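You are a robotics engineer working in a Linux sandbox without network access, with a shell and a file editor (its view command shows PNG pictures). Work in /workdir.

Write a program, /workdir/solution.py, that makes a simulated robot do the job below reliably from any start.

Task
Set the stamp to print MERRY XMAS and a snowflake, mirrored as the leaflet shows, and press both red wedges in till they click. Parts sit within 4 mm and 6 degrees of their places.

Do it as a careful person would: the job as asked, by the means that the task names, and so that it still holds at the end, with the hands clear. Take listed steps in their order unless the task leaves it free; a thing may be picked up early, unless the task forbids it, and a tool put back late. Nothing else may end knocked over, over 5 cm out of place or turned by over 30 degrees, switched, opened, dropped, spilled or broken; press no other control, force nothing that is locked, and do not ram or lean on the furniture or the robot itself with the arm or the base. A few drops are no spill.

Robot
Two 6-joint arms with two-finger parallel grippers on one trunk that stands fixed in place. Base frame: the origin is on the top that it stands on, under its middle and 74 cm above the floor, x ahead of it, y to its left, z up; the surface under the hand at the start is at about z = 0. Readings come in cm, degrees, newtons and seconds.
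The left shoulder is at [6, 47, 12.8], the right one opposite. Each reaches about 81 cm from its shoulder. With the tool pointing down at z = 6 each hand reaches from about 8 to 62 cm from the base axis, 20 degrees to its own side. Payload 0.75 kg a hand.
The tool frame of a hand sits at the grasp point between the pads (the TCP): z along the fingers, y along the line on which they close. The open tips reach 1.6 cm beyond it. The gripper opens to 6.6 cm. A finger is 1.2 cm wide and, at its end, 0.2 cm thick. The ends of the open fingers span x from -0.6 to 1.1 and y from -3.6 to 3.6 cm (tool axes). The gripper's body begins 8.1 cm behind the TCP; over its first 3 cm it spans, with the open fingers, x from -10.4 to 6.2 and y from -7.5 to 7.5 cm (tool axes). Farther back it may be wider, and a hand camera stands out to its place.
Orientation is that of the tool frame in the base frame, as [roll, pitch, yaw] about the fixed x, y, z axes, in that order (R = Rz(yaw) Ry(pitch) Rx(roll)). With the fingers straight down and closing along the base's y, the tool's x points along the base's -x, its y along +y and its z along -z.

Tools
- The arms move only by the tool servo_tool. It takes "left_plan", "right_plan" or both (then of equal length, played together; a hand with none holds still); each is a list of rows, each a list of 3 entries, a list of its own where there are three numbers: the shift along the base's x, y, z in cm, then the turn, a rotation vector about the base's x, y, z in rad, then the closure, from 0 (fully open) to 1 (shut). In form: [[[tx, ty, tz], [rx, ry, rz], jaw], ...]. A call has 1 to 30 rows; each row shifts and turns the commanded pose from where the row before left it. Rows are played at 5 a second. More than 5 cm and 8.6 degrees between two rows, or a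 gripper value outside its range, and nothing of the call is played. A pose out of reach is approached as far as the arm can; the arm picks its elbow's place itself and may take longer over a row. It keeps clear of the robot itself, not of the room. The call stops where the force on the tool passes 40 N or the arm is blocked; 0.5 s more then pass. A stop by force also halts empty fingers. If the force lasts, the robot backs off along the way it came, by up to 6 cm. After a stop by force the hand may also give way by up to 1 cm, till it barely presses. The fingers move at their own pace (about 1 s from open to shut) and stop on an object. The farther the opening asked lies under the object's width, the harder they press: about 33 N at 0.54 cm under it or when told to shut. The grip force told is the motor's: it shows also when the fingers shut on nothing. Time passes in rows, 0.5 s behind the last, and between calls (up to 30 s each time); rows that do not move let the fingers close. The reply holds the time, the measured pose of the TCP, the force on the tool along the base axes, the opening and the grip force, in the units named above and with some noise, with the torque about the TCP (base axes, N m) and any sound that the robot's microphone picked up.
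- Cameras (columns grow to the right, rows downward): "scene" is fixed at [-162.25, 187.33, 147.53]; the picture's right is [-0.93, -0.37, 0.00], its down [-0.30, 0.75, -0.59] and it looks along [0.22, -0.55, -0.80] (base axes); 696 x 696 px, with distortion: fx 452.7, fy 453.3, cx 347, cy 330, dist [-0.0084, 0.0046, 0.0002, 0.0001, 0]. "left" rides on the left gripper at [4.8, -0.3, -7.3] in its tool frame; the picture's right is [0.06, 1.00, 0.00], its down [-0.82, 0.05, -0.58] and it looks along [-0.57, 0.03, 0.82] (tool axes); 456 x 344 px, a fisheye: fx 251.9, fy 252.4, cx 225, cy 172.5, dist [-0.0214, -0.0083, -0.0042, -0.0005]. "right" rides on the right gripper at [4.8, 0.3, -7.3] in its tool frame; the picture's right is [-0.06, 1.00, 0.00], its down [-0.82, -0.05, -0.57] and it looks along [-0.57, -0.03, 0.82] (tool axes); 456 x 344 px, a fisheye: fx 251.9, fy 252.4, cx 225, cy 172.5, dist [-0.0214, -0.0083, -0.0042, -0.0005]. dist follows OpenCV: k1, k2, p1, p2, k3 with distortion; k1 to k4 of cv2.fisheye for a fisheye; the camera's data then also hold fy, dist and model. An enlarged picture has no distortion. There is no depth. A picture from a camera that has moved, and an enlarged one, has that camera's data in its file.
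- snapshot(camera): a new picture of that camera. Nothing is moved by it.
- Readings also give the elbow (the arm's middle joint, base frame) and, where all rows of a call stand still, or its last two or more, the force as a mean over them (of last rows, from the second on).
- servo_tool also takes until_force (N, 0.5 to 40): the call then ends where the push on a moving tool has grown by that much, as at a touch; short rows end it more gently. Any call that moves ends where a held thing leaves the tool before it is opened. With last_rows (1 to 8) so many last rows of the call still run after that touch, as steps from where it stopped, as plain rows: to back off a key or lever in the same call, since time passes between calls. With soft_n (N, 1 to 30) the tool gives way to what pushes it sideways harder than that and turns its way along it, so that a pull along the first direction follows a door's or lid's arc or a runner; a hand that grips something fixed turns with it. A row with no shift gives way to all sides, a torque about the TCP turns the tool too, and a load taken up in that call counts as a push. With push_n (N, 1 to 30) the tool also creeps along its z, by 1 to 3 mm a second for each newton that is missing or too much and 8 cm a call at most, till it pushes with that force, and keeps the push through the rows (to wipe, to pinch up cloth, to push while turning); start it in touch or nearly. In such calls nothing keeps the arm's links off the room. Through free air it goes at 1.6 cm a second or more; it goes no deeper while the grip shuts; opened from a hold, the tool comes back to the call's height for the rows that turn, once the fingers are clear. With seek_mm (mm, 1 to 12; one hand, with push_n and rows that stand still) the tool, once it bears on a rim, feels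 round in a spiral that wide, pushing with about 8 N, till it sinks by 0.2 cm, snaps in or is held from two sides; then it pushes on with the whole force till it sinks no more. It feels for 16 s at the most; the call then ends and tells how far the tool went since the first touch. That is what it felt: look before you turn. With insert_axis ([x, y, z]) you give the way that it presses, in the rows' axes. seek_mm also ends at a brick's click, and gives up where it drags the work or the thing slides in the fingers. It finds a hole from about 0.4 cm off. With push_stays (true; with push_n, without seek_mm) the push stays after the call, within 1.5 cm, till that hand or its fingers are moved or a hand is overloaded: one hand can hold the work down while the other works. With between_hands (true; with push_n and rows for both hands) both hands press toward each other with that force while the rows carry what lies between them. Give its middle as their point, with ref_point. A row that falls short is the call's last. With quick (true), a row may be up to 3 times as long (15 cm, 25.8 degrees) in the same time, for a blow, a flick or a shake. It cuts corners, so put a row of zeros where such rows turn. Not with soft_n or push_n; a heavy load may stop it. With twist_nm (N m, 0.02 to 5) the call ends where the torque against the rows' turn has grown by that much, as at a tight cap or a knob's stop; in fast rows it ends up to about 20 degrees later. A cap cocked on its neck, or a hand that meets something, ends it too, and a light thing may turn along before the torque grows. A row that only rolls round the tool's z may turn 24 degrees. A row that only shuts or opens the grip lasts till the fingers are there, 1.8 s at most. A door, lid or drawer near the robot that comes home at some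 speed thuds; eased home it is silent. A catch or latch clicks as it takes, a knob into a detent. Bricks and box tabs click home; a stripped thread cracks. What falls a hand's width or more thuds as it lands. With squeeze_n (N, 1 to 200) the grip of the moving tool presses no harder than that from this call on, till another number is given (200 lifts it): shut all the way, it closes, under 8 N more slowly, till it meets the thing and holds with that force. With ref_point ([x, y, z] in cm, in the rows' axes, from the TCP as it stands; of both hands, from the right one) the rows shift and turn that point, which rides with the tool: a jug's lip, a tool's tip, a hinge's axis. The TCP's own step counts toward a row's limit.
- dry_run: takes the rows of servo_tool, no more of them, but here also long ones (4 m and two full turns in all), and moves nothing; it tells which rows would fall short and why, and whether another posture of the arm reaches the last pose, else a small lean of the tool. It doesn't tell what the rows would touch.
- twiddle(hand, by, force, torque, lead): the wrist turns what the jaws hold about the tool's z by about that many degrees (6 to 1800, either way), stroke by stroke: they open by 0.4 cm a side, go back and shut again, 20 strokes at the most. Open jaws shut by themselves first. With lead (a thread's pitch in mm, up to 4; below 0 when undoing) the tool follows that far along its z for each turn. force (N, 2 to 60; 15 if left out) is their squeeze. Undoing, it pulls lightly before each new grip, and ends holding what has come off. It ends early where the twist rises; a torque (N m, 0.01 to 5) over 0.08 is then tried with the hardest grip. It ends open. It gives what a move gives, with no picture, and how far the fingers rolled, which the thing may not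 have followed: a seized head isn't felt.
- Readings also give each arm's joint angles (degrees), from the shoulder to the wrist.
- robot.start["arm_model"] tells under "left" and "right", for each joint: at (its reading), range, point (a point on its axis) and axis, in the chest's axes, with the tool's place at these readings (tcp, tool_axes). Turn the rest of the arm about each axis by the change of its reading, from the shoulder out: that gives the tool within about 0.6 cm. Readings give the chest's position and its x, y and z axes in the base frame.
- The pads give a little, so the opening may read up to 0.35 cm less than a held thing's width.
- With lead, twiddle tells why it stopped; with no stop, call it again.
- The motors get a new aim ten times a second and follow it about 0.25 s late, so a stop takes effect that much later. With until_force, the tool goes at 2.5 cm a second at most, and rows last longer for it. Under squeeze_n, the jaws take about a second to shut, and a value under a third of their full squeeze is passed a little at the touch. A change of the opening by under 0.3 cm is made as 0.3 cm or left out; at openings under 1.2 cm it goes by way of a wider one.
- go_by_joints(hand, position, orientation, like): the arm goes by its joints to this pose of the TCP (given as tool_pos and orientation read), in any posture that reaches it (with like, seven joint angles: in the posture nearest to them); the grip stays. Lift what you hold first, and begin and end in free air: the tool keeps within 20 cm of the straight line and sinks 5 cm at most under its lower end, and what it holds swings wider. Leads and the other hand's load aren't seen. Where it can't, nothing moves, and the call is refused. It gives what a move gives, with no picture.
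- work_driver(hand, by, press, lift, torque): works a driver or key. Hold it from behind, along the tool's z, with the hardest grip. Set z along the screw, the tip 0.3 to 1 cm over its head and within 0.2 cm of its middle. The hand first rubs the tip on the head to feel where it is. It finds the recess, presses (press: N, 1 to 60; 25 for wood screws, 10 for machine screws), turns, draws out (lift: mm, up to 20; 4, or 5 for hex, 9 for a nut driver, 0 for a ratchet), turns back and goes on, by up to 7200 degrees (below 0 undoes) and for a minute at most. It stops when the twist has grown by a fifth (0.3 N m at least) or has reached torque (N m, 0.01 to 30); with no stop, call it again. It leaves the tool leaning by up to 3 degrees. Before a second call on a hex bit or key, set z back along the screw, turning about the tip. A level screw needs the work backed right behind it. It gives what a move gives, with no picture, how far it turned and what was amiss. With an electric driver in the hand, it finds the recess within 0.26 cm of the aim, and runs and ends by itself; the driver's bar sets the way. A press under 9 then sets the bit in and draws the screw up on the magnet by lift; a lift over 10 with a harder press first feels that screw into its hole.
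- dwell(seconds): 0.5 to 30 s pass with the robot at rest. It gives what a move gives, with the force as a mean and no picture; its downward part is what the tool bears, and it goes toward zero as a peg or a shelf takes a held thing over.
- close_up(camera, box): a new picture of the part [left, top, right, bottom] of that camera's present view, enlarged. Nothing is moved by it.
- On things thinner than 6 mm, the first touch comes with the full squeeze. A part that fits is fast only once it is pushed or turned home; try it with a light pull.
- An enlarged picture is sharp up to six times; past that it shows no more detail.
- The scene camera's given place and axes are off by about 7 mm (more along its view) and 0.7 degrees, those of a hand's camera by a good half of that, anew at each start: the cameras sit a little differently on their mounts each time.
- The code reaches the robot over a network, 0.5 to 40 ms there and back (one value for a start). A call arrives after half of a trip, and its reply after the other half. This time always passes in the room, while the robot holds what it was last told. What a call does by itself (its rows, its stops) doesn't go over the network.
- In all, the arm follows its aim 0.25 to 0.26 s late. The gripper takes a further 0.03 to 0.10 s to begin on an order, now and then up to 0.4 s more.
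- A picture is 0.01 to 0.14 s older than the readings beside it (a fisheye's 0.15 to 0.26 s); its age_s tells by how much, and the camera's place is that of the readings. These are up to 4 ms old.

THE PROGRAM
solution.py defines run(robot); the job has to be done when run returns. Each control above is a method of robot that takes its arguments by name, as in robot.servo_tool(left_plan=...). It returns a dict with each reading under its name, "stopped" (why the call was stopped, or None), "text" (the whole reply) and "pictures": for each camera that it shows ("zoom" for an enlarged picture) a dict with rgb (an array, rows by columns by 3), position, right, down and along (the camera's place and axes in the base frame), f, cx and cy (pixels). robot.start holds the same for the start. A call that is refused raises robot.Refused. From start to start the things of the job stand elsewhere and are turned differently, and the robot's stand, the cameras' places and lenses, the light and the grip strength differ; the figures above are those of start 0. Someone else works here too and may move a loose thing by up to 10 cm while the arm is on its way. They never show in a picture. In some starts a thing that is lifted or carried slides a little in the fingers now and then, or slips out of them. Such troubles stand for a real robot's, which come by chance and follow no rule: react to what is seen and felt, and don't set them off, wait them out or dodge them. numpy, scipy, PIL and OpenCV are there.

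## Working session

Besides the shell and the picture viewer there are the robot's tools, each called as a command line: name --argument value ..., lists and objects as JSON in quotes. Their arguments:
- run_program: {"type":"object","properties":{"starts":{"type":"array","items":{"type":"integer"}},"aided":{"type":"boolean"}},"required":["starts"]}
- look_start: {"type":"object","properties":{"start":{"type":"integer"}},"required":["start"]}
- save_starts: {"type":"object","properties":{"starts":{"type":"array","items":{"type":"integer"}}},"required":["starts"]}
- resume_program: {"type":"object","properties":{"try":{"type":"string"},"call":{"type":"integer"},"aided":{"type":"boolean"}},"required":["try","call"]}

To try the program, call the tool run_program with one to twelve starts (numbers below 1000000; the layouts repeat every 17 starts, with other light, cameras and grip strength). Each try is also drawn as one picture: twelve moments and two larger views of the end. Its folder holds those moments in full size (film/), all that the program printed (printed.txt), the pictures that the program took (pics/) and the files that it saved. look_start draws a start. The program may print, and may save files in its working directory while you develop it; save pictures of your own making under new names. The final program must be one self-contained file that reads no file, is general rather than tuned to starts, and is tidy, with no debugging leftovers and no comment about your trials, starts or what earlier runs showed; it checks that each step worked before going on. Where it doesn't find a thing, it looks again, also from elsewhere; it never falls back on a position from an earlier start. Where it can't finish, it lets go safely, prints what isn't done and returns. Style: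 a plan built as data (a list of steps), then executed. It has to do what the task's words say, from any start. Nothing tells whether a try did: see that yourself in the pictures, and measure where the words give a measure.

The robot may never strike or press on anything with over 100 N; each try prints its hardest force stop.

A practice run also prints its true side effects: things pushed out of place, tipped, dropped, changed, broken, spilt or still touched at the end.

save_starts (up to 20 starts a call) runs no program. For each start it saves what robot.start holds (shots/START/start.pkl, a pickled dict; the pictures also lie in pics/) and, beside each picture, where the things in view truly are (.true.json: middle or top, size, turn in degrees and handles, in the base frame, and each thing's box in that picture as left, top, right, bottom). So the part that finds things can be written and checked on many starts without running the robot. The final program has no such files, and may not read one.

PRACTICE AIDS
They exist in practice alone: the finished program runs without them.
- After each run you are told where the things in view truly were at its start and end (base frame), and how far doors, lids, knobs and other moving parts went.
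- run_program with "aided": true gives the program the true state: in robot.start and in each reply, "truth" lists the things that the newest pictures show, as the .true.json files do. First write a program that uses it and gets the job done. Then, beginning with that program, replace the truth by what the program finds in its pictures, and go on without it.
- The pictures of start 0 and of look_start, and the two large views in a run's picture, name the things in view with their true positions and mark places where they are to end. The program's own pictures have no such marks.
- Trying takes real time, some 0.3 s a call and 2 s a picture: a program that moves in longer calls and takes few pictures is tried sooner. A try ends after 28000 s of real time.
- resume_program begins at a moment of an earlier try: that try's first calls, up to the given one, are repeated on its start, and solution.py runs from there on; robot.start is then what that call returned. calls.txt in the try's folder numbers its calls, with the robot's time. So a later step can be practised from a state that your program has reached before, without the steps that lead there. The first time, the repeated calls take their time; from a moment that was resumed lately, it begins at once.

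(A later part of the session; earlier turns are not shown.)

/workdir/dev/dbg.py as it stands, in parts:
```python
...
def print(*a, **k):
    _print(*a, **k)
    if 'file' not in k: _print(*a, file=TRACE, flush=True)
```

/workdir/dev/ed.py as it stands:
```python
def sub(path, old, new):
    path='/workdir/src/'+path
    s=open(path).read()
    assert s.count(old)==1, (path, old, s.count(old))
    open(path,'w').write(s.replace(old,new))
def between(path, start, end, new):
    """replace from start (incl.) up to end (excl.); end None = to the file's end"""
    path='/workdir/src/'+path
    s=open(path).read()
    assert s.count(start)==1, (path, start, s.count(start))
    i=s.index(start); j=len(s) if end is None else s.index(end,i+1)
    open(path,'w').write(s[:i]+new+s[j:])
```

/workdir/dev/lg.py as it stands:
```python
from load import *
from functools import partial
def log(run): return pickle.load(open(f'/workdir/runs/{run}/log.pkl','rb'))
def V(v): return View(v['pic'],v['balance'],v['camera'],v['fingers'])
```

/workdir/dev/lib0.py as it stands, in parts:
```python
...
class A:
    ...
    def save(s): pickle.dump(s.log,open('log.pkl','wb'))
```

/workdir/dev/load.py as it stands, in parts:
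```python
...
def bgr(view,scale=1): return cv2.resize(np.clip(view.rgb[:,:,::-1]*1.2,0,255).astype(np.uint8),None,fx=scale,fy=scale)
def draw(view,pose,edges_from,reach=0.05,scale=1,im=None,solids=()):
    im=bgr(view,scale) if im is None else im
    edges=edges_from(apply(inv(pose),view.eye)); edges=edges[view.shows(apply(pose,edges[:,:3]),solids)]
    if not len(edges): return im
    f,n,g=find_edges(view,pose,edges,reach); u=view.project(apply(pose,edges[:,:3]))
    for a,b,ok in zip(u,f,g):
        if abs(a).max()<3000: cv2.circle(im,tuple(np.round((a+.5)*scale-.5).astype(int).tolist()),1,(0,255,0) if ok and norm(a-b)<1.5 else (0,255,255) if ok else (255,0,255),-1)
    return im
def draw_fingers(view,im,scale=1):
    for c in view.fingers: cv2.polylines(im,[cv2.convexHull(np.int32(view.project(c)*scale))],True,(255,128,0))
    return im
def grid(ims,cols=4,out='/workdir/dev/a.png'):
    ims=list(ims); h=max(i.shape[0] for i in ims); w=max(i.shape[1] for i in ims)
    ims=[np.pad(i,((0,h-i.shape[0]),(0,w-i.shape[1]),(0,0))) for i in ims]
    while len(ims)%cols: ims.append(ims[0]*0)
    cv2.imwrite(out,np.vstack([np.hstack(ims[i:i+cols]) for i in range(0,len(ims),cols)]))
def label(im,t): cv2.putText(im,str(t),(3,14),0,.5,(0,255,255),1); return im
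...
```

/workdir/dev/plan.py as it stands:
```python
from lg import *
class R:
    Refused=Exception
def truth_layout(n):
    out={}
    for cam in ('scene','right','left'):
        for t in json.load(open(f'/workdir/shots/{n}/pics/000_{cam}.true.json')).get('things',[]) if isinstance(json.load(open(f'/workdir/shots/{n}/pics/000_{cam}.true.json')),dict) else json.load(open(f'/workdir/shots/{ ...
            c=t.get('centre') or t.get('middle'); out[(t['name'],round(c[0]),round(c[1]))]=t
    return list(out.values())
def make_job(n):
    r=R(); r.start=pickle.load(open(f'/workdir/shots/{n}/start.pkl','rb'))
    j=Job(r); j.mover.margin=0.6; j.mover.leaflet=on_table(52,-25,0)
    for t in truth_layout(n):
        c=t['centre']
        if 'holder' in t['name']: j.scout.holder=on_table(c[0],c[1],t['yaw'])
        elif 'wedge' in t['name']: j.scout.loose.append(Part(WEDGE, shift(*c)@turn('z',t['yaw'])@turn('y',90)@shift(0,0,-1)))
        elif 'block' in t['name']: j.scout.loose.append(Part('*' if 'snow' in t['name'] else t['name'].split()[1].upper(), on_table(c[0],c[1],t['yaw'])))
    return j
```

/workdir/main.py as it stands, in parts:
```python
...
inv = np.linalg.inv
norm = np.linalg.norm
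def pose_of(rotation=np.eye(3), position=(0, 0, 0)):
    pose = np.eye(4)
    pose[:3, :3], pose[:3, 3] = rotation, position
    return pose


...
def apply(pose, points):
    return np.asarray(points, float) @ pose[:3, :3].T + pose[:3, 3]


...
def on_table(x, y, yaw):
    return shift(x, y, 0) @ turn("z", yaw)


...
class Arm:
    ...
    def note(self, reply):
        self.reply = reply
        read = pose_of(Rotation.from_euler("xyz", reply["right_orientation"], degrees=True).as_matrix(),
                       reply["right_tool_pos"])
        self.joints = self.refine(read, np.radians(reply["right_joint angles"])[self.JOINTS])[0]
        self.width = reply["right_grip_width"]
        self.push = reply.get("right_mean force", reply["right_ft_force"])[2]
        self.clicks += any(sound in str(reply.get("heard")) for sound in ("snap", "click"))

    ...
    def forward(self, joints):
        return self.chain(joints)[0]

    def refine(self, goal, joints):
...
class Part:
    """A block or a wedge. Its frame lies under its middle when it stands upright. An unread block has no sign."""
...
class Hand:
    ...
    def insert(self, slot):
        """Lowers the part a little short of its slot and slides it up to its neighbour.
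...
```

```bash
cd /workdir
tail -32 runs/017_start1/trace.txt | cut -c1-150 | head -22; echo; sed -n 1,60p runs/017_start6/trace.txt | cut -c1-150
```

```text
383   loc 0.97 130 [-0.07  0.06 -0.16]
388   loc 0.97 130 [-0.04  0.01  0.01]
393   loc 0.98 123 [ 0.02 -0.    0.06]
394   grip 1.89 33.0 [0.39 0.29 0.63]
396   slid? 0.47 34
396   held 0.47 34 ch [ 0.01 -0.09 -0.77] [ 0.6 27.8  0.6]
397   slid? 0.44 32
397   held 0.44 32 ch [ 0.02 -0.01 -0.  ] [ 0.1 -1.  -0. ]
While setting S in row 2: a part has slid in the fingers.
   at call 397
While setting S in row 2: a pose is out of reach.
   at call 397
While setting S in row 2: a pose is out of reach.
   at call 397
While setting S in row 2: a pose is out of reach.
   at call 397
While setting S in row 2: a pose is out of reach.
   at call 397
398   slid? 0.44 32
398   held 0.44 32 ch [ 0.02 -0.01 -0.  ] [ 0.1 -1.  -0. ]
While taking the hand away: a part has slid in the fingers.
   at call 398

49 cal [0.03 0.02 0.02 0.02 0.03 0.03 0.01 0.03]
73 survey *AEMMRRSXYww
73 M M [ 32.65 -23.33   1.25] 0
78   loc 0.92 110 [-0.04  0.04 -0.1 ]
83   loc 0.91 105 [-0.01 -0.01 -0.07]
86   loc 0.9 99 [-0.01  0.02  0.01]
87   grip 1.9 30.8 [0.01 0.01 0.03]
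89   held 0.87 96 ch [0.01 0.01 0.  ] [-0.1 -0.  -0.4]
92   held 0.92 101 ch [-0.02  0.02 -0.04] [ 0.2 -0.1 -0. ]
93   firm 0.92 101 0.005
93      h 0.94 132 [0.01 0.01 0.02] [ 0.01 -0.    0.02]
93         at [3.67 2.46 4.19] [ 1.6 -2.2 -0.1] F [-1.49, -4.11, -0.66]
95   firm 0.92 101 0.006
95      h 0.94 130 [0.01 0.01 0.01] [ 0.01  0.01 -0.  ]
95         at [3.64 2.21 3.34] [ 0.1 -0.4 -0.3] F [1.33, 4.04, -0.89]
97   firm 0.92 101 0.006
97      h 0.98 114 [0.01 0.01 0.01] [ 0.01 -0.03 -0.  ]
97         at [3.59 2.22 2.27] [ 0.1  0.4 -0.1] F [-0.32, 1.3, 1.52]
99   firm 0.92 101 0.005
99      h 0.99 101 [0.01 0.01 0.02] [-0.01 -0.02 -0.04]
99         at [3.62 2.26 1.79] [ 0.1  0.4 -0. ] F [0.06, 1.0, 1.84]
101   firm 0.92 101 0.007
101      h 1.0 102 [0.01 0.01 0.02] [0.02 0.05 0.06]
101         at [3.67 2.1  1.64] [-0.4  0.1 -0.2] F [-0.41, -0.05, 0.82]
103   firm 0.92 101 0.006
103      h 0.99 104 [0.01 0.01 0.01] [-0.04 -0.03 -0.02]
103         at [3.48 2.18 1.84] [-0.3 -0.1 -0.2] F [-1.93, -3.17, -0.35]
105   firm 0.82 75 0.006
105      h 0.92 78 [0.01 0.01 0.02] [0.04 0.02 0.02]
105         at [3.55 2.18 1.02] [-0.4  0.4 -0. ] F [0.25, 0.82, 1.95]
107   firm 0.86 76 0.006
107      h 0.84 62 [0.01 0.01 0.02] [-0.    0.02 -0.  ]
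107         at [3.89 2.26 0.73] [-0.1  0.1  0.1] F [1.93, 5.43, -1.04]
109   firm 0.88 78 0.005
109      h 0.85 63 [0.01 0.01 0.02] [-0.   -0.01 -0.01]
109         at [3.9  2.26 0.75] [-0.1  0.  -0.1] F [2.36, 5.43, -2.99]
111   firm 0.79 71 0.006
111      h 0.85 63 [0.01 0.01 0.02] [-0.07 -0.16  0.  ]
111         at [3.9  2.23 0.79] [-0.3 -0.4  0.1] F [2.71, 5.32, -1.5]
113   firm 0.8 72 0.006
113      h 0.85 63 [0.01 0.01 0.02] [0.   0.   0.01]
113         at [3.89 2.23 0.78] [-0.4 -0.1  0.1] F [3.01, 5.83, -0.21]
115   firm 0.8 72 0.007
115      h 0.86 65 [0.01 0.01 0.02] [ 0.01  0.   -0.  ]
115         at [3.89 2.23 0.79] [-0.4  0.4  0.1] F [3.55, 7.85, -0.3]
118      h 0.92 126 [0.01 0.01 0.02] [-0.05  0.03 -0.01]
118   seated M 0.0 0 [ 0. -0.  0.] [-0.  0.  0.]
While setting M in row 1: a part does not sit in its place.
   at call 118
182 survey *AEMRRSXYww
182 M M [ 41.97 -32.54   1.25] 0
187   loc 0.92 121 [ 0.04 -0.08 -0.12]
189   loc 0.93 107 [ 0.05 -0.   -0.02]
194   loc 0.92 103 [-0.04 -0.03 -0.02]
195   grip 1.9 31.0 [ 0.27  0.06 -0.08]
197   held 0.93 100 ch [-0.02  0.27 -0.05] [-0.7 -0.3  0.5]
201   held 0.8 80 ch [ 0.07 -0.02  0.06] [-0.4 -1.1  0.5]
202   firm 0.83 83 0.005
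202      h 0.96 145 [0.01 0.01 0.01] [ 0.08 -0.    0.03]
202         at [3.34 2.04 4.21] [-0.4 -1.2  0.3] F [-1.16, -3.86, 0.01]
```

```bash
cd /workdir && python3 - <<'E'
import sys; sys.path.insert(0,'dev')
from lg import *
for r in ('017_start0','017_start15'):
    L=log(r); T=L['views'][-1]['truth']
    h=[t for t in T if 'holder' in t['name']][0]; H=on_table(h['centre'][0],h['centre'][1],h['yaw'])
    print(h)
    print([ (t['name'].split()[1][0], apply(inv(H),t['centre']).round(2).tolist()) for t in T if 'block' in t['name'] or 'wedge' in t['name']])
L=log('017_start6')
for c in L['calls'][105:118]:
    if c[1]=='servo_tool': print(c[0],np.sum([r[0] for r in c[2]['right_plan']],0),c[2]['right_plan'][0][2],c[3]['right_tool_pos'],c[3]['right_orientation'],c[3].get('right_mean force'),c[3]['right_grip_width'],c[3].get('heard'))
vs=[v for v in L['views'] if 104<v['n']<=135]
grid([label(bgr(V(v)),v['n']) for v in vs[:1]+vs[5:8]],4)
E
grep seated runs/017_start0/trace.txt runs/017_start15/trace.txt | cut -c1-120
```

```text
{'name': 'type holder', 'centre': [18.4, -30.0, 0.8], 'size': [11.8, 8.6, 1.6], 'yaw': -12.0, 'tilt': 0, 'foot_top_z': [0.0, 1.6]}
[('m', [2.4, -2.15, 1.9]), ('e', [2.39, 2.25, 1.9]), ('r', [-0.79, 2.29, 1.9]), ('r', [0.83, 2.32, 1.9]), ('y', [-2.32, 2.27, 1.9]), ('x', [3.95, -2.23, 1.9]), ('m', [3.94, 2.17, 1.9]), ('a', [0.75, -2.09, 1.9]), ('s', [-0.78, -2.11, 1.9]), ('b', [-2.41, -2.15, 1.9]), ('w', [-4.07, 2.3, 1.7]), ('w', [-4.05, -2.09, 1.7])]
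{'name': 'type holder', 'centre': [16.6, -6.5, 0.8], 'size': [11.8, 8.6, 1.6], 'yaw': 103.0, 'tilt': 0, 'foot_top_z': [0.0, 1.6]}
[('m', [2.39, -2.09, 1.9]), ('e', [2.36, 2.23, 1.9]), ('r', [-0.82, 2.24, 1.9]), ('r', [0.73, 2.29, 1.9]), ('y', [-2.47, 2.21, 1.9]), ('x', [3.92, -2.14, 1.9]), ('m', [3.91, 2.28, 1.9]), ('a', [0.84, -2.14, 1.9]), ('s', [-0.81, -2.17, 1.9]), ('b', [-2.34, -2.13, 1.9]), ('w', [-4.09, -2.14, 1.7]), ('w', [-4.09, 2.28, 1.7])]
106 [-0.12 -0.3   0.16] 1.0 [20.87, -13.28, 3.88] [177.2, 0.1, -114.4] [1.93, 5.43, -1.04] 1.9 None
108 [-0.13 -0.12  0.  ] 1.0 [20.87, -13.29, 3.89] [177.2, 0.0, -114.6] [2.36, 5.43, -2.99] 1.9 None
110 [-0.11 -0.07  0.  ] 1.0 [20.76, -13.42, 3.94] [176.9, -0.4, -114.8] [2.71, 5.32, -1.5] 1.9 None
112 [-0.05 -0.04  0.01] 1.0 [20.76, -13.43, 3.94] [176.9, -0.1, -114.8] [3.01, 5.83, -0.21] 1.9 None
114 [-0.09 -0.09 -0.08] 1.0 [20.76, -13.45, 3.95] [176.9, 0.4, -114.9] [3.55, 7.85, -0.3] 1.9 None
116 [0 0 0] 0.5909090909090908 [20.46, -13.75, 3.76] [176.5, -0.3, -115.0] [2.02, 3.94, -1.01] 2.69 None
117 [0.1  0.39 4.56] 0.5909090909090908 [20.36, -13.71, 7.76] [176.3, -0.6, -115.2] [-0.33, -0.3, -2.53] 2.69 None
runs/017_start0/trace.txt:149   seated M 0.89 84 [-0.16 -0.   -0.07] [ 0.3 -0.1  0.2]
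runs/017_start0/trace.txt:182   seated E 0.91 95 [-0.14  0.02 -0.11] [ 0.4 -0.6 -0.3]
runs/017_start0/trace.txt:217   seated R 0.79 86 [-0.1   0.02 -0.07] [ 0.6 -0.1 -1.1]
runs/017_start0/trace.txt:251   seated R 0.82 84 [-0.08  0.04 -0.05] [ 0.6  0.2 -1.1]
runs/017_start0/trace.txt:283   seated Y 0.97 64 [-0.02 -0.02 -0.04] [ 0.  -0.7  0.5]
runs/017_start0/trace.txt:318   seated X 1.0 88 [-0.02 -0.03 -0.07] [ 0.1 -0.2  0.7]
runs/017_start0/trace.txt:362   seated M 0.95 81 [ 0.05 -0.02 -0.05] [ 0.4 -0.1  0.7]
runs/017_start0/trace.txt:395   seated A 0.82 58 [ 0.05 -0.03 -0.03] [ 0.5 -0.1 -0.2]
runs/017_start0/trace.txt:428   seated S 0.96 98 [-0.07 -0.04 -0.06] [ 0.5 -0.1  0.8]
runs/017_start0/trace.txt:461   seated * 0.76 45 [ 0.06 -0.03 -0.03] [ 0.2 -0.2  0.1]
runs/017_start0/trace.txt:544   seated wedge 1.0 48 [-0.11 -0.   -0.04] [-0.2 -0.1  0. ]
runs/017_start0/trace.txt:661   seated wedge 1.0 36 [-0.07 -0.   -0.02] [ 0.  -0.1  0.3]
runs/017_start0/trace.txt:665   seated M 0.95 93 [ 0.01  0.02 -0.02] [0.3 0.  0.7]
runs/017_start0/trace.txt:665   seated E 0.98 82 [ 0.02  0.01 -0.02] [-0.3 -0.2  0.1]
runs/017_start0/trace.txt:665   seated R 0.82 72 [ 0.04  0.   -0.01] [ 0.1 -0.2  0.6]
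runs/017_start0/trace.txt:665   seated R 0.82 72 [ 0.04  0.01 -0.01] [-0.   0.3  0.6]
runs/017_start0/trace.txt:665   seated Y 1.0 62 [ 0.07  0.01 -0.01] [-0.   0.2 -0.2]
runs/017_start0/trace.txt:665   seated X 0.96 72 [ 0.03 -0.01 -0.01] [ 0.  -0.4 -0.1]
runs/017_start0/trace.txt:665   seated M 0.92 85 [ 0.05  0.01 -0.02] [-0.2 -0.1  0.2]
runs/017_start0/trace.txt:665   seated A 0.9 56 [ 0.05  0.   -0.01] [-0.2  0.1 -0.1]
runs/017_start0/trace.txt:665   seated S 1.0 89 [ 0.06 -0.   -0.03] [0.1 0.2 0.6]
runs/017_start0/trace.txt:665   seated * 0.92 54 [ 0.07 -0.01 -0.02] [-0.2  0.  -0.1]
runs/017_start0/trace.txt:665   seated wedge 1.0 30 [-0.11  0.02 -0.  ] [ 0.  -0.2 -0.2]
runs/017_start0/trace.txt:665   seated wedge 1.0 30 [-0.11 -0.01  0.  ] [-0.1 -0.2 -0.1]
runs/017_start15/trace.txt:143   seated M 0.79 72 [-0.11  0.01 -0.04] [ 0.1 -0.1  0.1]
runs/017_start15/trace.txt:201   seated E 0.86 89 [-0.12  0.03 -0.07] [ 0.5 -0.4 -0.6]
runs/017_start15/trace.txt:234   seated R 0.9 89 [-0.02 -0.   -0.04] [ 0.4  0.4 -0.7]
runs/017_start15/trace.txt:273   seated R 0.81 80 [ 0.02  0.01 -0.05] [ 0.3  0.2 -0.4]
runs/017_start15/trace.txt:314   seated Y 0.9 61 [ 0.04 -0.02 -0.03] [-0.3 -0.2  0.5]
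runs/017_start15/trace.txt:361   seated X 0.91 80 [-0.1  -0.01 -0.03] [-0.2 -0.   0.6]
runs/017_start15/trace.txt:396   seated M 0.91 74 [ 0.02  0.04 -0.04] [-0.2  0.1 -0.1]
runs/017_start15/trace.txt:452   seated A 0.89 57 [-0.   -0.04 -0.04] [ 0.5 -0.3  0.2]
runs/017_start15/trace.txt:481   seated S 0.91 100 [-0.13  0.01 -0.06] [-0.2  0.5  0.6]
runs/017_start15/trace.txt:513   seated * 0.57 39 [-0.05 -0.   -0.01] [ 0.2 -0.3 -0.2]
runs/017_start15/trace.txt:588   seated wedge 1.0 36 [-0.09  0.01  0.04] [-0.2 -0.1  0.3]
runs/017_start15/trace.txt:798   seated wedge 1.0 48 [-0.11 -0.    0.04] [-0.3 -0.1  0.2]
runs/017_start15/trace.txt:802   seated M 0.81 79 [-0.04  0.02 -0.02] [ 0.3  0.3 -0.7]
runs/017_start15/trace.txt:802   seated E 0.94 79 [-0.01 -0.01 -0.02] [-0.1  0.1 -0. ]
runs/017_start15/trace.txt:802   seated R 0.82 72 [ 0.03  0.   -0.01] [ 0.  -0.2  0.3]
runs/017_start15/trace.txt:802   seated R 0.8 70 [ 0.   -0.01 -0.01] [0.1 0.2 0.7]
runs/017_start15/trace.txt:802   seated Y 0.95 52 [ 0.02  0.   -0.01] [0.1 0.6 0.2]
runs/017_start15/trace.txt:802   seated X 1.0 75 [ 0.   -0.03 -0.01] [-0.6 -0.  -0.2]
runs/017_start15/trace.txt:802   seated M 0.9 83 [ 0.02  0.04 -0.02] [-0.4  0.1 -0.2]
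runs/017_start15/trace.txt:802   seated A 0.9 56 [ 0.05 -0.04 -0.01] [ 0.3  0.1 -0.1]
runs/017_start15/trace.txt:802   seated S 0.93 83 [ 0.05 -0.   -0.02] [-0.1  0.1  0.5]
runs/017_start15/trace.txt:802   seated * 0.89 54 [ 0.08 -0.04 -0.01] [-0.2  0.1  0.1]
runs/017_start15/trace.txt:802   seated wedge 1.0 30 [-0.11  0.02 -0.  ] [ 0.1 -0.2  0.2]
runs/017_start15/trace.txt:802   seated wedge 1.0 30 [-0.11 -0.01  0.  ] [-0.1 -0.1  0.1]
```

View /workdir/dev/a.png

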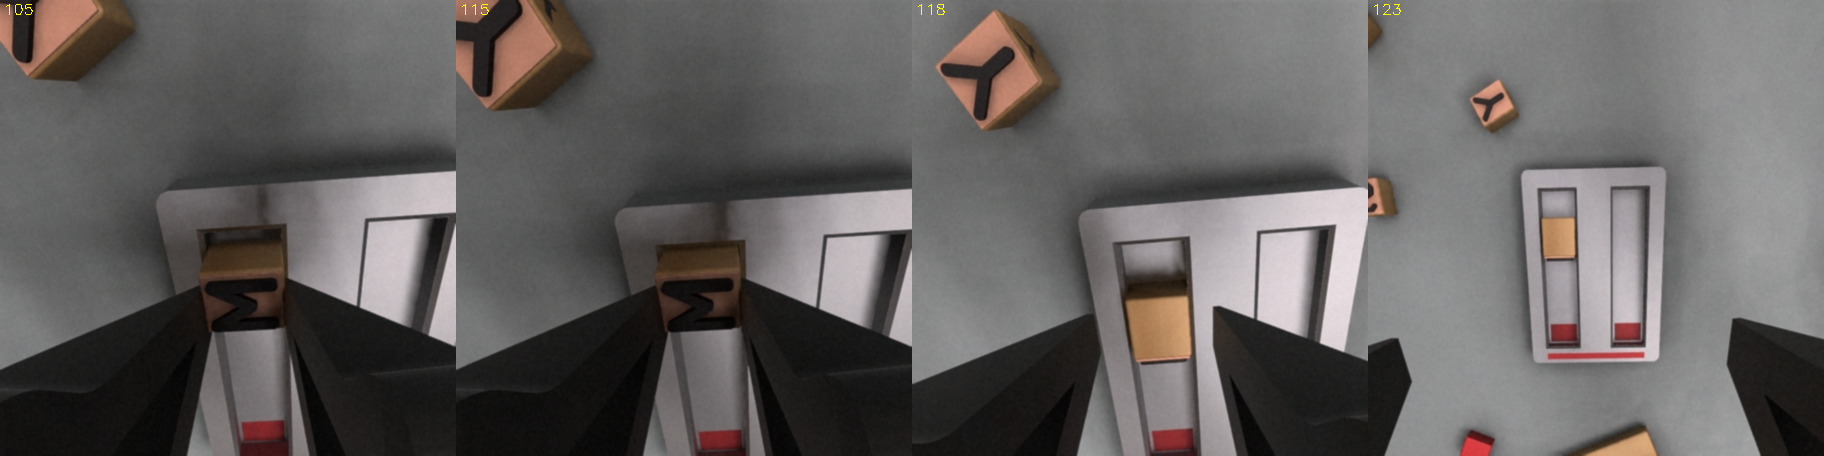

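```bash
cd /workdir && cat > solution.py <<'E'
import cv2, numpy as np
def run(robot):
    ims=[]
    def look():
        p=robot.close_up(camera="right", box=[150,120,330,300])["pictures"]["zoom"]["rgb"]
        ims.append(cv2.resize(p[:,:,::-1],(300,300)))
    Z=[0,0,0]
    look()
    r=robot.servo_tool(right_plan=[[Z,Z,0.5909]]*2); print(r['right_tool_pos'],r['right_grip_width'],r.get('heard')); look()
    robot.dwell(seconds=1); look()
    for i in range(3):
        r=robot.servo_tool(right_plan=[[[0.03,0.13,1.0],Z,0.5909]]+[[Z,Z,0.5909]]*3); print(r['right_tool_pos']); look()
    cv2.imwrite('seq.png',np.hstack(ims))
E
```

```text
(no output)
```

resume_program --try "017_start6" --call 115 --aided true

```text
start 6: the program ran to its end; ended at 135 s after 11 calls; force stops 0; side effects: none; picture: runs/018_start6/film.png
truly, at the start (base frame, cm): type holder middle [20.1, -9.2, 0.8], turned -112.0 degrees; letter m block middle [32.1, -22.6, 1.3], turned -8.0 degrees; letter e block middle [46.8, -28.8, 1.3], turned -20.0 degrees; letter r block middle [38.3, -22.9, 1.3], turned -100.0 degrees; letter r block middle [41.3, -42.2, 1.3], turned -44.0 degrees; letter y block middle [21.7, -19.9, 1.3], turned -86.0 degrees; letter x block middle [44.6, -12.5, 1.3], turned 18.0 degrees; letter m block middle [41.6, -31.8, 1.3], turned 126.0 degrees; letter a block middle [27.1, -26.4, 1.3], turned 105.0 degrees; letter s block middle [30.8, -18.7, 1.3], turned -20.0 degrees; snowflake block middle [32.1, -40.5, 1.3], turned -32.0 degrees; red wedge middle [47.7, -24.5, 0.7], turned 140.0 degrees; red wedge middle [33.5, -1.0, 0.7], turned 134.0 degrees; gold joy topper middle [25.5, 9.0, 2.5], turned -90.0 degrees; thick burgundy tag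 middle [40.5, 5.7, 2.3], turned -90.0 degrees; burgundy trimmings board middle [34.0, 9.0, 1.1], turned -90.0 degrees
truly, at the end (base frame, cm): type holder middle [20.1, -9.3, 0.8], turned -113.0 degrees; letter m block middle [21.3, -12.0, 1.4], turned 30.0 degrees; letter r block middle [38.3, -22.9, 1.3], turned -100.0 degrees; letter r block middle [41.3, -42.2, 1.3], turned -44.0 degrees; letter y block middle [21.7, -19.9, 1.3], turned -86.0 degrees; letter x block middle [44.6, -12.5, 1.3], turned 18.0 degrees; letter a block middle [27.1, -26.4, 1.3], turned 105.0 degrees; letter s block middle [30.8, -18.7, 1.3], turned -20.0 degrees; snowflake block middle [32.1, -40.5, 1.3], turned -32.0 degrees; red wedge middle [47.7, -24.5, 0.7], turned 140.0 degrees; red wedge middle [33.5, -1.0, 0.7], turned 134.0 degrees; gold joy topper middle [25.5, 9.0, 2.5], turned -90.0 degrees; rainbow trimmings board middle [34.0, 46.0, 1.1], turned -90.0 degrees; burgundy trimmings board middle [34.0, 9.0, 1.1], turned -90.0 degrees; thick rainbow tag middle [40.5, 49.3, 2.3], turned -90.0 degrees; thick burgundy tag middle [40.5, 5.7, 2.3], turned -90.0 degrees
[20.45, -13.73, 3.75] 2.69 None
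[20.22, -14.19, 4.32]
[20.28, -13.97, 5.24]
[20.32, -13.86, 6.2]
```

View /workdir/runs/018_start6/seq.png

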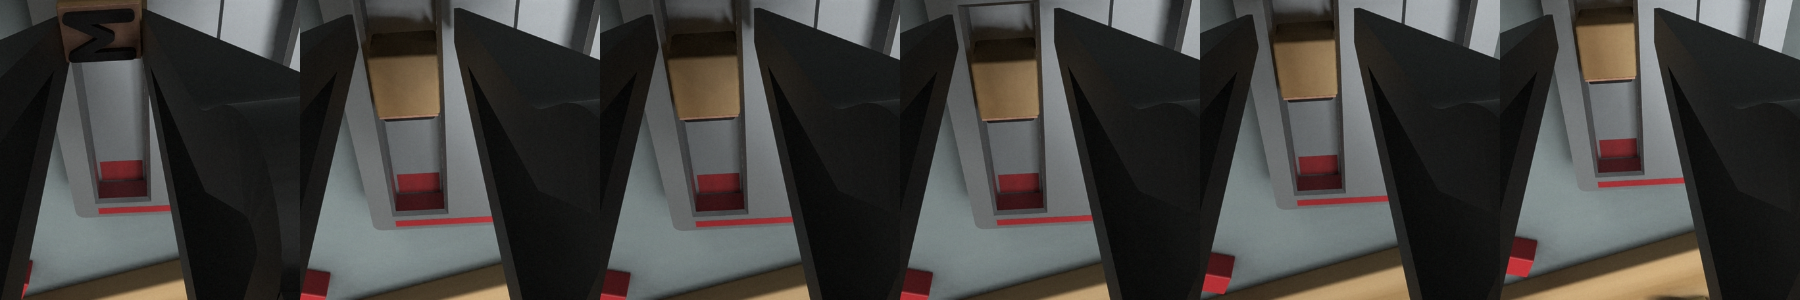

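```bash
cd /workdir && cat > solution.py <<'E'
import cv2, numpy as np
def run(robot):
    ims=[]
    def look():
        p=robot.close_up(camera="right", box=[150,90,330,270])["pictures"]["zoom"]["rgb"]
        ims.append(cv2.resize(p[:,:,::-1],(300,300)))
    Z=[0,0,0]
    def show(r): print(r['right_tool_pos'],r['right_grip_width'],r['right_grasp_force'],r.get('right_mean force'),r['time_s'],r['stopped']); look()
    look()
    show(robot.servo_tool(right_plan=[[Z,Z,1]]*3, squeeze_n=8))
    show(robot.servo_tool(right_plan=[[Z,Z,1]]*3, squeeze_n=2))
    show(robot.servo_tool(right_plan=[[Z,Z,0.5909]]*2))
    show(robot.servo_tool(right_plan=[[[0.03,0.13,2.0],Z,0.5909]]+[[Z,Z,0.5909]]*3, squeeze_n=200))
    cv2.imwrite('seq.png',np.hstack(ims))
E
```

```text
(no output)
```

resume_program --try "017_start6" --call 115 --aided true

```text
start 6: the program ran to its end; ended at 133 s after 9 calls; force stops 0; side effects: none; picture: runs/019_start6/film.png
truly, at the start (base frame, cm): type holder middle [20.1, -9.2, 0.8], turned -112.0 degrees; letter m block middle [32.1, -22.6, 1.3], turned -8.0 degrees; letter e block middle [46.8, -28.8, 1.3], turned -20.0 degrees; letter r block middle [38.3, -22.9, 1.3], turned -100.0 degrees; letter r block middle [41.3, -42.2, 1.3], turned -44.0 degrees; letter y block middle [21.7, -19.9, 1.3], turned -86.0 degrees; letter x block middle [44.6, -12.5, 1.3], turned 18.0 degrees; letter m block middle [41.6, -31.8, 1.3], turned 126.0 degrees; letter a block middle [27.1, -26.4, 1.3], turned 105.0 degrees; letter s block middle [30.8, -18.7, 1.3], turned -20.0 degrees; snowflake block middle [32.1, -40.5, 1.3], turned -32.0 degrees; red wedge middle [47.7, -24.5, 0.7], turned 140.0 degrees; red wedge middle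 [33.5, -1.0, 0.7], turned 134.0 degrees; gold joy topper middle [25.5, 9.0, 2.5], turned -90.0 degrees; thick burgundy tag middle [40.5, 5.7, 2.3], turned -90.0 degrees; burgundy trimmings board middle [34.0, 9.0, 1.1], turned -90.0 degrees
truly, at the end (base frame, cm): type holder middle [20.1, -9.3, 0.8], turned -113.0 degrees; letter m block middle [20.6, -13.7, 1.9], turned -112.0 degrees; letter e block middle [46.8, -28.8, 1.3], turned -20.0 degrees; letter r block middle [38.3, -22.9, 1.3], turned -100.0 degrees; letter r block middle [41.3, -42.2, 1.3], turned -44.0 degrees; letter y block middle [21.7, -19.9, 1.3], turned -86.0 degrees; letter x block middle [44.6, -12.5, 1.3], turned 18.0 degrees; letter m block middle [41.6, -31.8, 1.3], turned 126.0 degrees; letter a block middle [27.1, -26.4, 1.3], turned 105.0 degrees; letter s block middle [30.8, -18.7, 1.3], turned -20.0 degrees; snowflake block middle [32.1, -40.5, 1.3], turned -32.0 degrees; red wedge middle [47.7, -24.5, 0.7], turned 140.0 degrees; red wedge middle [33.5, -1.0, 0.7], turned 134.0 degrees; gold joy topper middle [25.5, 9.0, 2.5], turned -90.0 degrees; rainbow trimmings board middle [34.0, 46.0, 1.1], turned -90.0 degrees; burgundy trimmings board middle [34.0, 9.0, 1.1], turned -90.0 degrees
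[20.72, -13.5, 3.95] 1.94 10.1 [4.11, 7.49, -0.29] 129.7 None
[20.69, -13.52, 3.95] 1.97 4.0 [2.85, 5.26, -0.28] 130.8 None
[20.59, -13.78, 3.84] 2.69 0.0 [1.76, 2.76, -0.32] 132.0 None
[20.32, -14.21, 5.24] 2.69 0.1 [0.24, -0.41, -2.52] 133.4 None
```

```bash
cd /workdir
python3 - <<'E'
import sys; sys.path.insert(0,'dev')
from plan import *
L=log('017_start1'); j=make_job(1); a=j.arm; a.offsets=L['views'][-1]['state']['offsets']
print(np.degrees(a.offsets))
for c in L['calls'][379:398]:
    if c[1]=='servo_tool':
        t=c[3]['text']; print(c[0],np.sum([r[0] for r in c[2]['right_plan']],0),c[3]['right_tool_pos'],c[3]['right_orientation'],c[3]['right_joint angles'],c[3].get('right_mean force'), t[:t.index('time_s')][:150], t[t.index('chest axes'):].partition('\n')[2][:200])
for d in L['drives']:
    if 381<d[0]<398: print(d[0], np.degrees(d[2]), d[5][:3], round(norm(apply(a.forward(d[2]+a.offsets),(0,0,-20))-a.points[1]),2), round(norm(apply(a.forward(d[2]),(0,0,-20))-a.points[1]),2))
print(np.degrees(a.limits).T)
E
```

```text
[ 0.47 -0.2   0.41 -2.27  2.13  0.37]
381 [ 5.55 19.96 -0.69] [44.28, -3.7, 7.04] [-179.6, 0.8, -71.9] [48.4, 53.0, 0.0, 35.3, 0.5, 90.9, -59.7] [-6.15, -7.31, -1.18]  
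382 [0 0 0] [44.29, -3.7, 7.04] [-179.6, 0.8, -71.9] [48.4, 53.0, 0.0, 35.3, 0.4, 91.0, -59.7] [-4.81, -5.99, -0.62]  
384 [ 0.19 -0.36 -2.19] [44.16, -3.89, 3.74] [-179.8, 2.6, -74.8] [47.8, 51.5, 0.0, 44.4, 2.0, 82.5, -57.7] [7.45, 7.97, -0.53]  
385 [0.23 0.44 1.2 ] [44.4, -3.37, 4.8] [-178.8, 3.7, -74.4] [47.8, 51.4, 0.0, 42.7, 2.5, 82.9, -58.1] [3.27, 3.92, -0.59]  
386 [-0.4  -0.49 -0.73] [43.97, -3.9, 4.22] [179.7, 2.7, -74.2] [47.8, 51.3, 0.0, 44.0, 2.4, 83.6, -58.3] [2.35, 2.55, -1.0]  
387 [0.5  0.55 0.87] [44.33, -3.51, 4.83] [-179.0, 3.5, -74.2] [47.8, 51.2, 0.0, 43.1, 2.4, 83.1, -58.3] [-1.22, -1.07, -1.76]  
389 [-0.48 -0.46 -3.21] [44.14, -3.68, 2.97] [-179.4, 3.3, -74.3] [47.8, 51.5, 0.0, 46.1, 2.5, 80.2, -58.3] [2.72, 3.45, 0.82]  
390 [0.23 0.28 0.26] [44.19, -3.63, 3.17] [-179.4, 3.3, -74.3] [47.8, 51.7, 0.0, 45.2, 2.5, 80.9, -58.3] [-6.36, -7.07, -0.66]  
391 [ 0.02  0.06 -0.36] [44.4, -3.48, 3.06] [-179.1, 3.5, -74.3] [47.8, 52.1, 0.0, 44.7, 2.5, 80.6, -58.3] [-2.14, -2.4, 0.44]  
392 [-0.39 -0.31  0.09] [43.96, -3.82, 2.26] [179.7, 2.9, -74.4] [47.8, 52.2, 0.0, 46.0, 2.6, 80.5, -58.3] [5.39, 5.94, -0.12]  
394 [0 0 0] [43.81, -3.89, 2.23] [179.2, 2.9, -74.4] [47.8, 52.1, 0.0, 46.1, 2.9, 80.9, -58.3] [0.92, 1.41, -0.05]  
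395 [0.03 0.06 4.77] [43.98, -3.65, 7.02] [179.6, 3.2, -74.0] [47.8, 51.5, 0.0, 38.2, 2.9, 89.0, -58.4] [-0.78, -0.36, -0.67]  
384 [ 47.88  51.32  43.36   2.15  83.14 -58.03] [0.05 0.26 0.76] 58.17 58.23
385 [ 47.78  51.32  43.36   2.44  83.16 -58.16] [-0.19 -0.27 -0.29] 58.17 58.23
386 [ 47.81  51.32  43.36   2.36  83.14 -58.04] [0.24 0.27 0.29] 58.17 58.23
387 [ 47.79  51.32  43.36   2.42  83.14 -58.31] [-0.12 -0.12 -0.32] 58.17 58.23
389 [ 47.79  52.11  45.1    2.56  80.91 -58.26] [ 0.01  0.04 -0.16] 57.9 57.97
390 [ 47.8   52.11  45.1    2.52  80.78 -58.3 ] [-0.01  0.02 -0.36] 57.9 57.97
391 [ 47.8   52.11  45.1    2.53  80.78 -58.28] [-0.22 -0.13 -0.25] 57.9 57.97
392 [ 47.74  52.11  45.1    2.7   80.78 -58.33] [0.22 0.21 0.56] 57.9 57.97
395 [ 47.76  50.92  40.42   2.87  88.45 -58.34] [-0.34 -0.41 -0.59] 58.59 58.64
[[-175. -104.    2. -175. -105. -175.]
 [ 175.   70.  178.  175.  126.  175.]]
```

```bash
cd /workdir && cat > dev/s1.py <<'E'
import sys,glob; sys.path.insert(0,'dev')
from lg import *
rows=[]
for r in sys.argv[1:]:
    L=log(r); F={c[0]:c[3].get('right_mean force') for c in L['calls']}
    for n,q0,t,q1,play,gap,k,res in L['drives']:
        if F.get(n) is None or F[n][2]>4 or np.degrees(abs(t-q0)).max()>12: continue
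        rows.append(np.r_[np.degrees(q0),np.degrees(t-q0),np.degrees(q1-t),np.degrees(play),int(r.split('start')[1])])
R=np.array(rows); print(len(R))
for j,name in ((0,'waist'),(1,'shoulder'),(2,'elbow'),(3,'roll'),(4,'pitch')):
    w,o,p=R[:,6+j],R[:,12+j]*np.sign(R[:,6+j]),R[:,18+j]
    rev=np.sign(w)!=np.sign(p)
    print(name)
    for lo,hi in ((0,55),(55,75),(75,105),(105,135),(135,180)):
        s='  el %3d-%3d'%(lo,hi)
        for rv in (0,1):
          for a,b in ((0.03,0.5),(0.5,12)):
            for sg in (-1,1):
                m=(R[:,2]>lo)&(R[:,2]<=hi)&(rev==rv)&(abs(w)>a)&(abs(w)<=b)&(np.sign(w)==sg)
                s+=' |%s%s%s %3d %5.2f %4.2f'%('R' if rv else 'S','s' if b<1 else 'L','+' if sg>0 else '-',m.sum(),np.median(o[m]) if m.any() else 0,o[m].std() if m.any() else 0)
        print(s)
    if j==2: break
E
python3 dev/s1.py 016_start0 016_start1 016_start6 016_start15 017_start0 017_start1 017_start6 017_start15
```

```text
1367
waist
  el   0- 55 |Ss-   0  0.00 0.00 |Ss+   0  0.00 0.00 |SL-   1  0.12 0.00 |SL+   0  0.00 0.00 |Rs-   2  0.10 0.00 |Rs+   0  0.00 0.00 |RL-   0  0.00 0.00 |RL+   0  0.00 0.00
  el  55- 75 |Ss-   1  0.05 0.00 |Ss+   1 -0.01 0.00 |SL-   2 -0.01 0.03 |SL+   0  0.00 0.00 |Rs-   0  0.00 0.00 |Rs+   0  0.00 0.00 |RL-   2  0.05 0.02 |RL+   1  0.08 0.00
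  el  75-105 |Ss-   5 -0.10 0.26 |Ss+  12 -0.14 0.16 |SL-   9 -0.07 0.08 |SL+  27 -0.08 0.15 |Rs-  17 -0.00 0.14 |Rs+   9 -0.03 0.09 |RL-   5  0.02 0.09 |RL+   7  0.02 0.19
  el 105-135 |Ss-   3  0.15 0.06 |Ss+   2  0.00 0.02 |SL-  19 -0.04 0.21 |SL+  12  0.05 0.15 |Rs-   6 -0.10 0.24 |Rs+   3 -0.11 0.06 |RL-  12  0.01 0.17 |RL+  12  0.04 0.18
  el 135-180 |Ss-   2 -0.10 0.25 |Ss+   0  0.00 0.00 |SL-  19 -0.15 0.32 |SL+   7 -0.13 0.22 |Rs-   0  0.00 0.00 |Rs+   0  0.00 0.00 |RL-  15 -0.19 0.28 |RL+   6 -0.10 0.21
shoulder
  el   0- 55 |Ss-   4 -0.08 0.09 |Ss+   4 -0.12 0.17 |SL-   1 -0.52 0.00 |SL+   1 -0.44 0.00 |Rs-   1 -0.10 0.00 |Rs+   1 -0.27 0.00 |RL-   3 -0.23 0.04 |RL+   2 -0.43 0.16
  el  55- 75 |Ss-   6 -0.12 0.09 |Ss+   3  0.42 0.11 |SL-   6 -0.33 0.45 |SL+  11 -0.10 0.19 |Rs-   6 -0.28 0.09 |Rs+   1 -0.17 0.00 |RL-   4 -1.05 0.38 |RL+   7 -0.88 0.19
  el  75-105 |Ss-  36 -0.07 0.14 |Ss+  61  0.00 0.15 |SL-  44 -0.29 0.34 |SL+ 189 -0.03 0.19 |Rs-  55 -0.16 0.12 |Rs+  11 -0.16 0.45 |RL-  79 -0.51 0.22 |RL+  80 -0.55 0.40
  el 105-135 |Ss-  21 -0.04 0.15 |Ss+  64  0.02 0.15 |SL-  28 -0.21 0.27 |SL+ 108 -0.05 0.17 |Rs-  45 -0.12 0.12 |Rs+   8 -0.15 0.22 |RL-  62 -0.40 0.24 |RL+  62 -0.29 0.40
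  el 135-180 |Ss-   4 -0.03 0.21 |Ss+  20  0.10 0.20 |SL-  10  0.00 0.25 |SL+  95 -0.07 0.24 |Rs-  16  0.07 0.20 |Rs+  11  0.10 0.25 |RL-  37  0.09 0.28 |RL+  31  0.07 0.26
elbow
  el   0- 55 |Ss-   1  0.53 0.00 |Ss+   0  0.00 0.00 |SL-   1  1.14 0.00 |SL+   0  0.00 0.00 |Rs-   2  0.41 0.01 |Rs+   1  0.94 0.00 |RL-   6  0.42 0.73 |RL+   6  0.84 0.35
  el  55- 75 |Ss-   2  0.62 0.29 |Ss+   1 -0.01 0.00 |SL-   4  0.06 0.32 |SL+  12  0.16 0.33 |Rs-   6 -0.03 0.30 |Rs+   3  0.06 0.14 |RL-   3  0.77 0.70 |RL+   9  0.21 0.61
  el  75-105 |Ss-  29  0.16 0.25 |Ss+  61  0.06 0.20 |SL-  62 -0.02 0.30 |SL+ 132  0.11 0.38 |Rs-  72 -0.01 0.29 |Rs+  28 -0.08 0.21 |RL-  79 -0.04 0.31 |RL+  98 -0.10 0.30
  el 105-135 |Ss-  14  0.13 0.16 |Ss+  52  0.02 0.18 |SL-  29 -0.07 0.25 |SL+ 110  0.02 0.24 |Rs-  66  0.06 0.25 |Rs+  18 -0.09 0.18 |RL-  63  0.08 0.35 |RL+  50  0.01 0.24
  el 135-180 |Ss-   3 -0.02 0.12 |Ss+  27  0.01 0.16 |SL-  18 -0.01 0.24 |SL+  90  0.02 0.16 |Rs-  29 -0.04 0.23 |Rs+   6  0.01 0.11 |RL-  28 -0.01 0.31 |RL+  15 -0.03 0.19
```

```bash
cd /workdir && python3 - <<'E'
import sys; sys.path.insert(0,'dev')
from plan import *
L=log('017_start1')
vs=[v for v in L['views'] if 387<v['n']<=397]
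ims=[]
for v in vs:
    w=V(v); im=bgr(w); st=v['state']
    print(v['n'],[t for t in v['truth'] if 'letter s' in t['name']])
    if st['held']:
        p=Part('S',v['pose']@inv(st['grip'])); draw(w,p.pose,p.edges,im=im); print(st['grip'][:3,3])
    ims.append(label(draw_fingers(w,im),v['n']))
grid(ims,4)
E
```

```text
388 [{'name': 'letter s block', 'centre': [44.5, -4.5, 1.3], 'size': [1.6, 2.0, 2.5], 'yaw': -74.0, 'tilt': 0, 'foot_top_z': [0.0, 2.5]}]
393 [{'name': 'letter s block', 'centre': [44.5, -4.5, 1.3], 'size': [1.6, 2.0, 2.5], 'yaw': -74.0, 'tilt': 0, 'foot_top_z': [0.0, 2.5]}]
396 [{'name': 'letter s block', 'centre': [44.3, -4.4, 6.1], 'size': [1.6, 2.0, 2.5], 'yaw': -73.0, 'tilt': 1, 'foot_top_z': [4.8, 7.4]}]
[0.05 0.46 2.29]
397 [{'name': 'letter s block', 'centre': [44.3, -4.4, 6.1], 'size': [1.6, 2.0, 2.5], 'yaw': -73.0, 'tilt': 1, 'foot_top_z': [4.8, 7.4]}]
[-1.38  0.58  2.71]
```

View /workdir/dev/a.png

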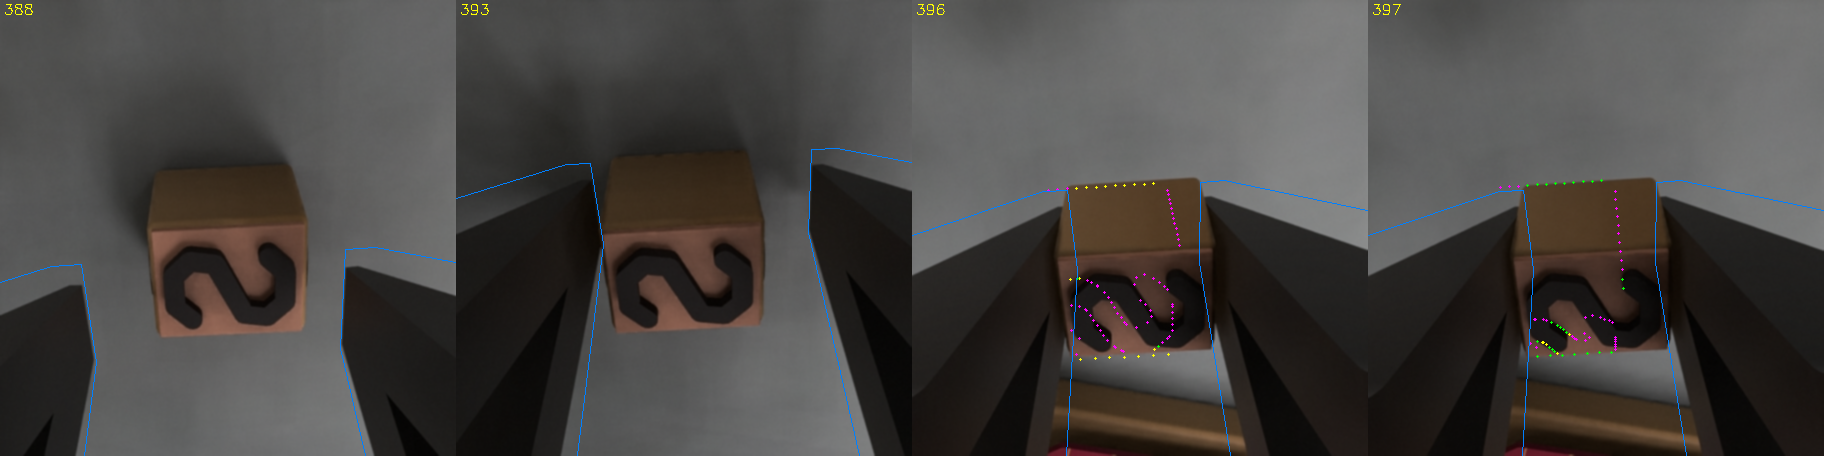

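```bash
cd /workdir && cat > dev/s2.py <<'E'
import sys,glob; sys.path.insert(0,'dev')
from plan import *
out=[]
for r in sys.argv[1:]:
    n=int(r.split('start')[1]); j=make_job(n%17); a=j.arm
    L=log(r); cmd=a.forward(a.joints); q=a.joints; qa=q; last=np.zeros(6)
    for c in L['calls']:
        if c[1]!='servo_tool' or 'right_plan' not in c[2]: continue
        for t,w,_ in c[2]['right_plan']:
            cmd=pose_of(Rotation.from_rotvec(w).as_matrix()@cmd[:3,:3],cmd[:3,3]+t)
        a.note(c[3]); txt=c[3]['text']
        if c[3]['stopped'] or 'short' in txt: print(r,c[0],txt[:txt.index('time_s')][:100]); break
        qa,ok=a.refine(cmd,a.joints)
        mv=a.joints-q; last=np.where(abs(mv)>np.radians(.3),np.sign(mv),last); q=a.joints
        if not ok or c[3]['right_mean force'][2]>4: continue
        P=a.forward(q); wr=apply(P,(0,0,-20)); el=np.array(c[3]['right_elbow'])
        rad=lambda p: (p[:2]-a.points[1,:2])@[np.cos(q[0]),np.sin(q[0])]
        out.append(np.r_[n,np.degrees(q),np.degrees(qa-q),last*(abs(mv)>np.radians(.3)),rad(el),rad(wr),rad(P[:3,3])])
R=np.array(out); np.save('/tmp/R.npy',R)
for n in np.unique(R[:,0]):
    S=R[R[:,0]==n]; print('start',n,len(S))
    for jn in range(6):
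        s=f'  j{jn}'
        for lo,hi in ((0,60),(60,80),(80,105),(105,130),(130,180)):
            m=(S[:,3]>lo)&(S[:,3]<=hi); up,dn=S[m&(S[:,13+jn]>0),7+jn],S[m&(S[:,13+jn]<0),7+jn]
            s+=' | %5.2f %4.2f (%4.2f)'%((np.median(up)+np.median(dn))/2,(np.median(up)-np.median(dn))/2,up.std()) if len(up) and len(dn) else ' |                  '
        print(s)
E
python3 dev/s2.py 016_start1 017_start0 017_start15 016_start6 015_start2
```

```text
Traceback (most recent call last):
  File "/workdir/dev/s2.py", line 15, in <module>
    if not ok or c[3]['right_mean force'][2]>4: continue
                 ~~~~^^^^^^^^^^^^^^^^^^^^
KeyError: 'right_mean force'
```

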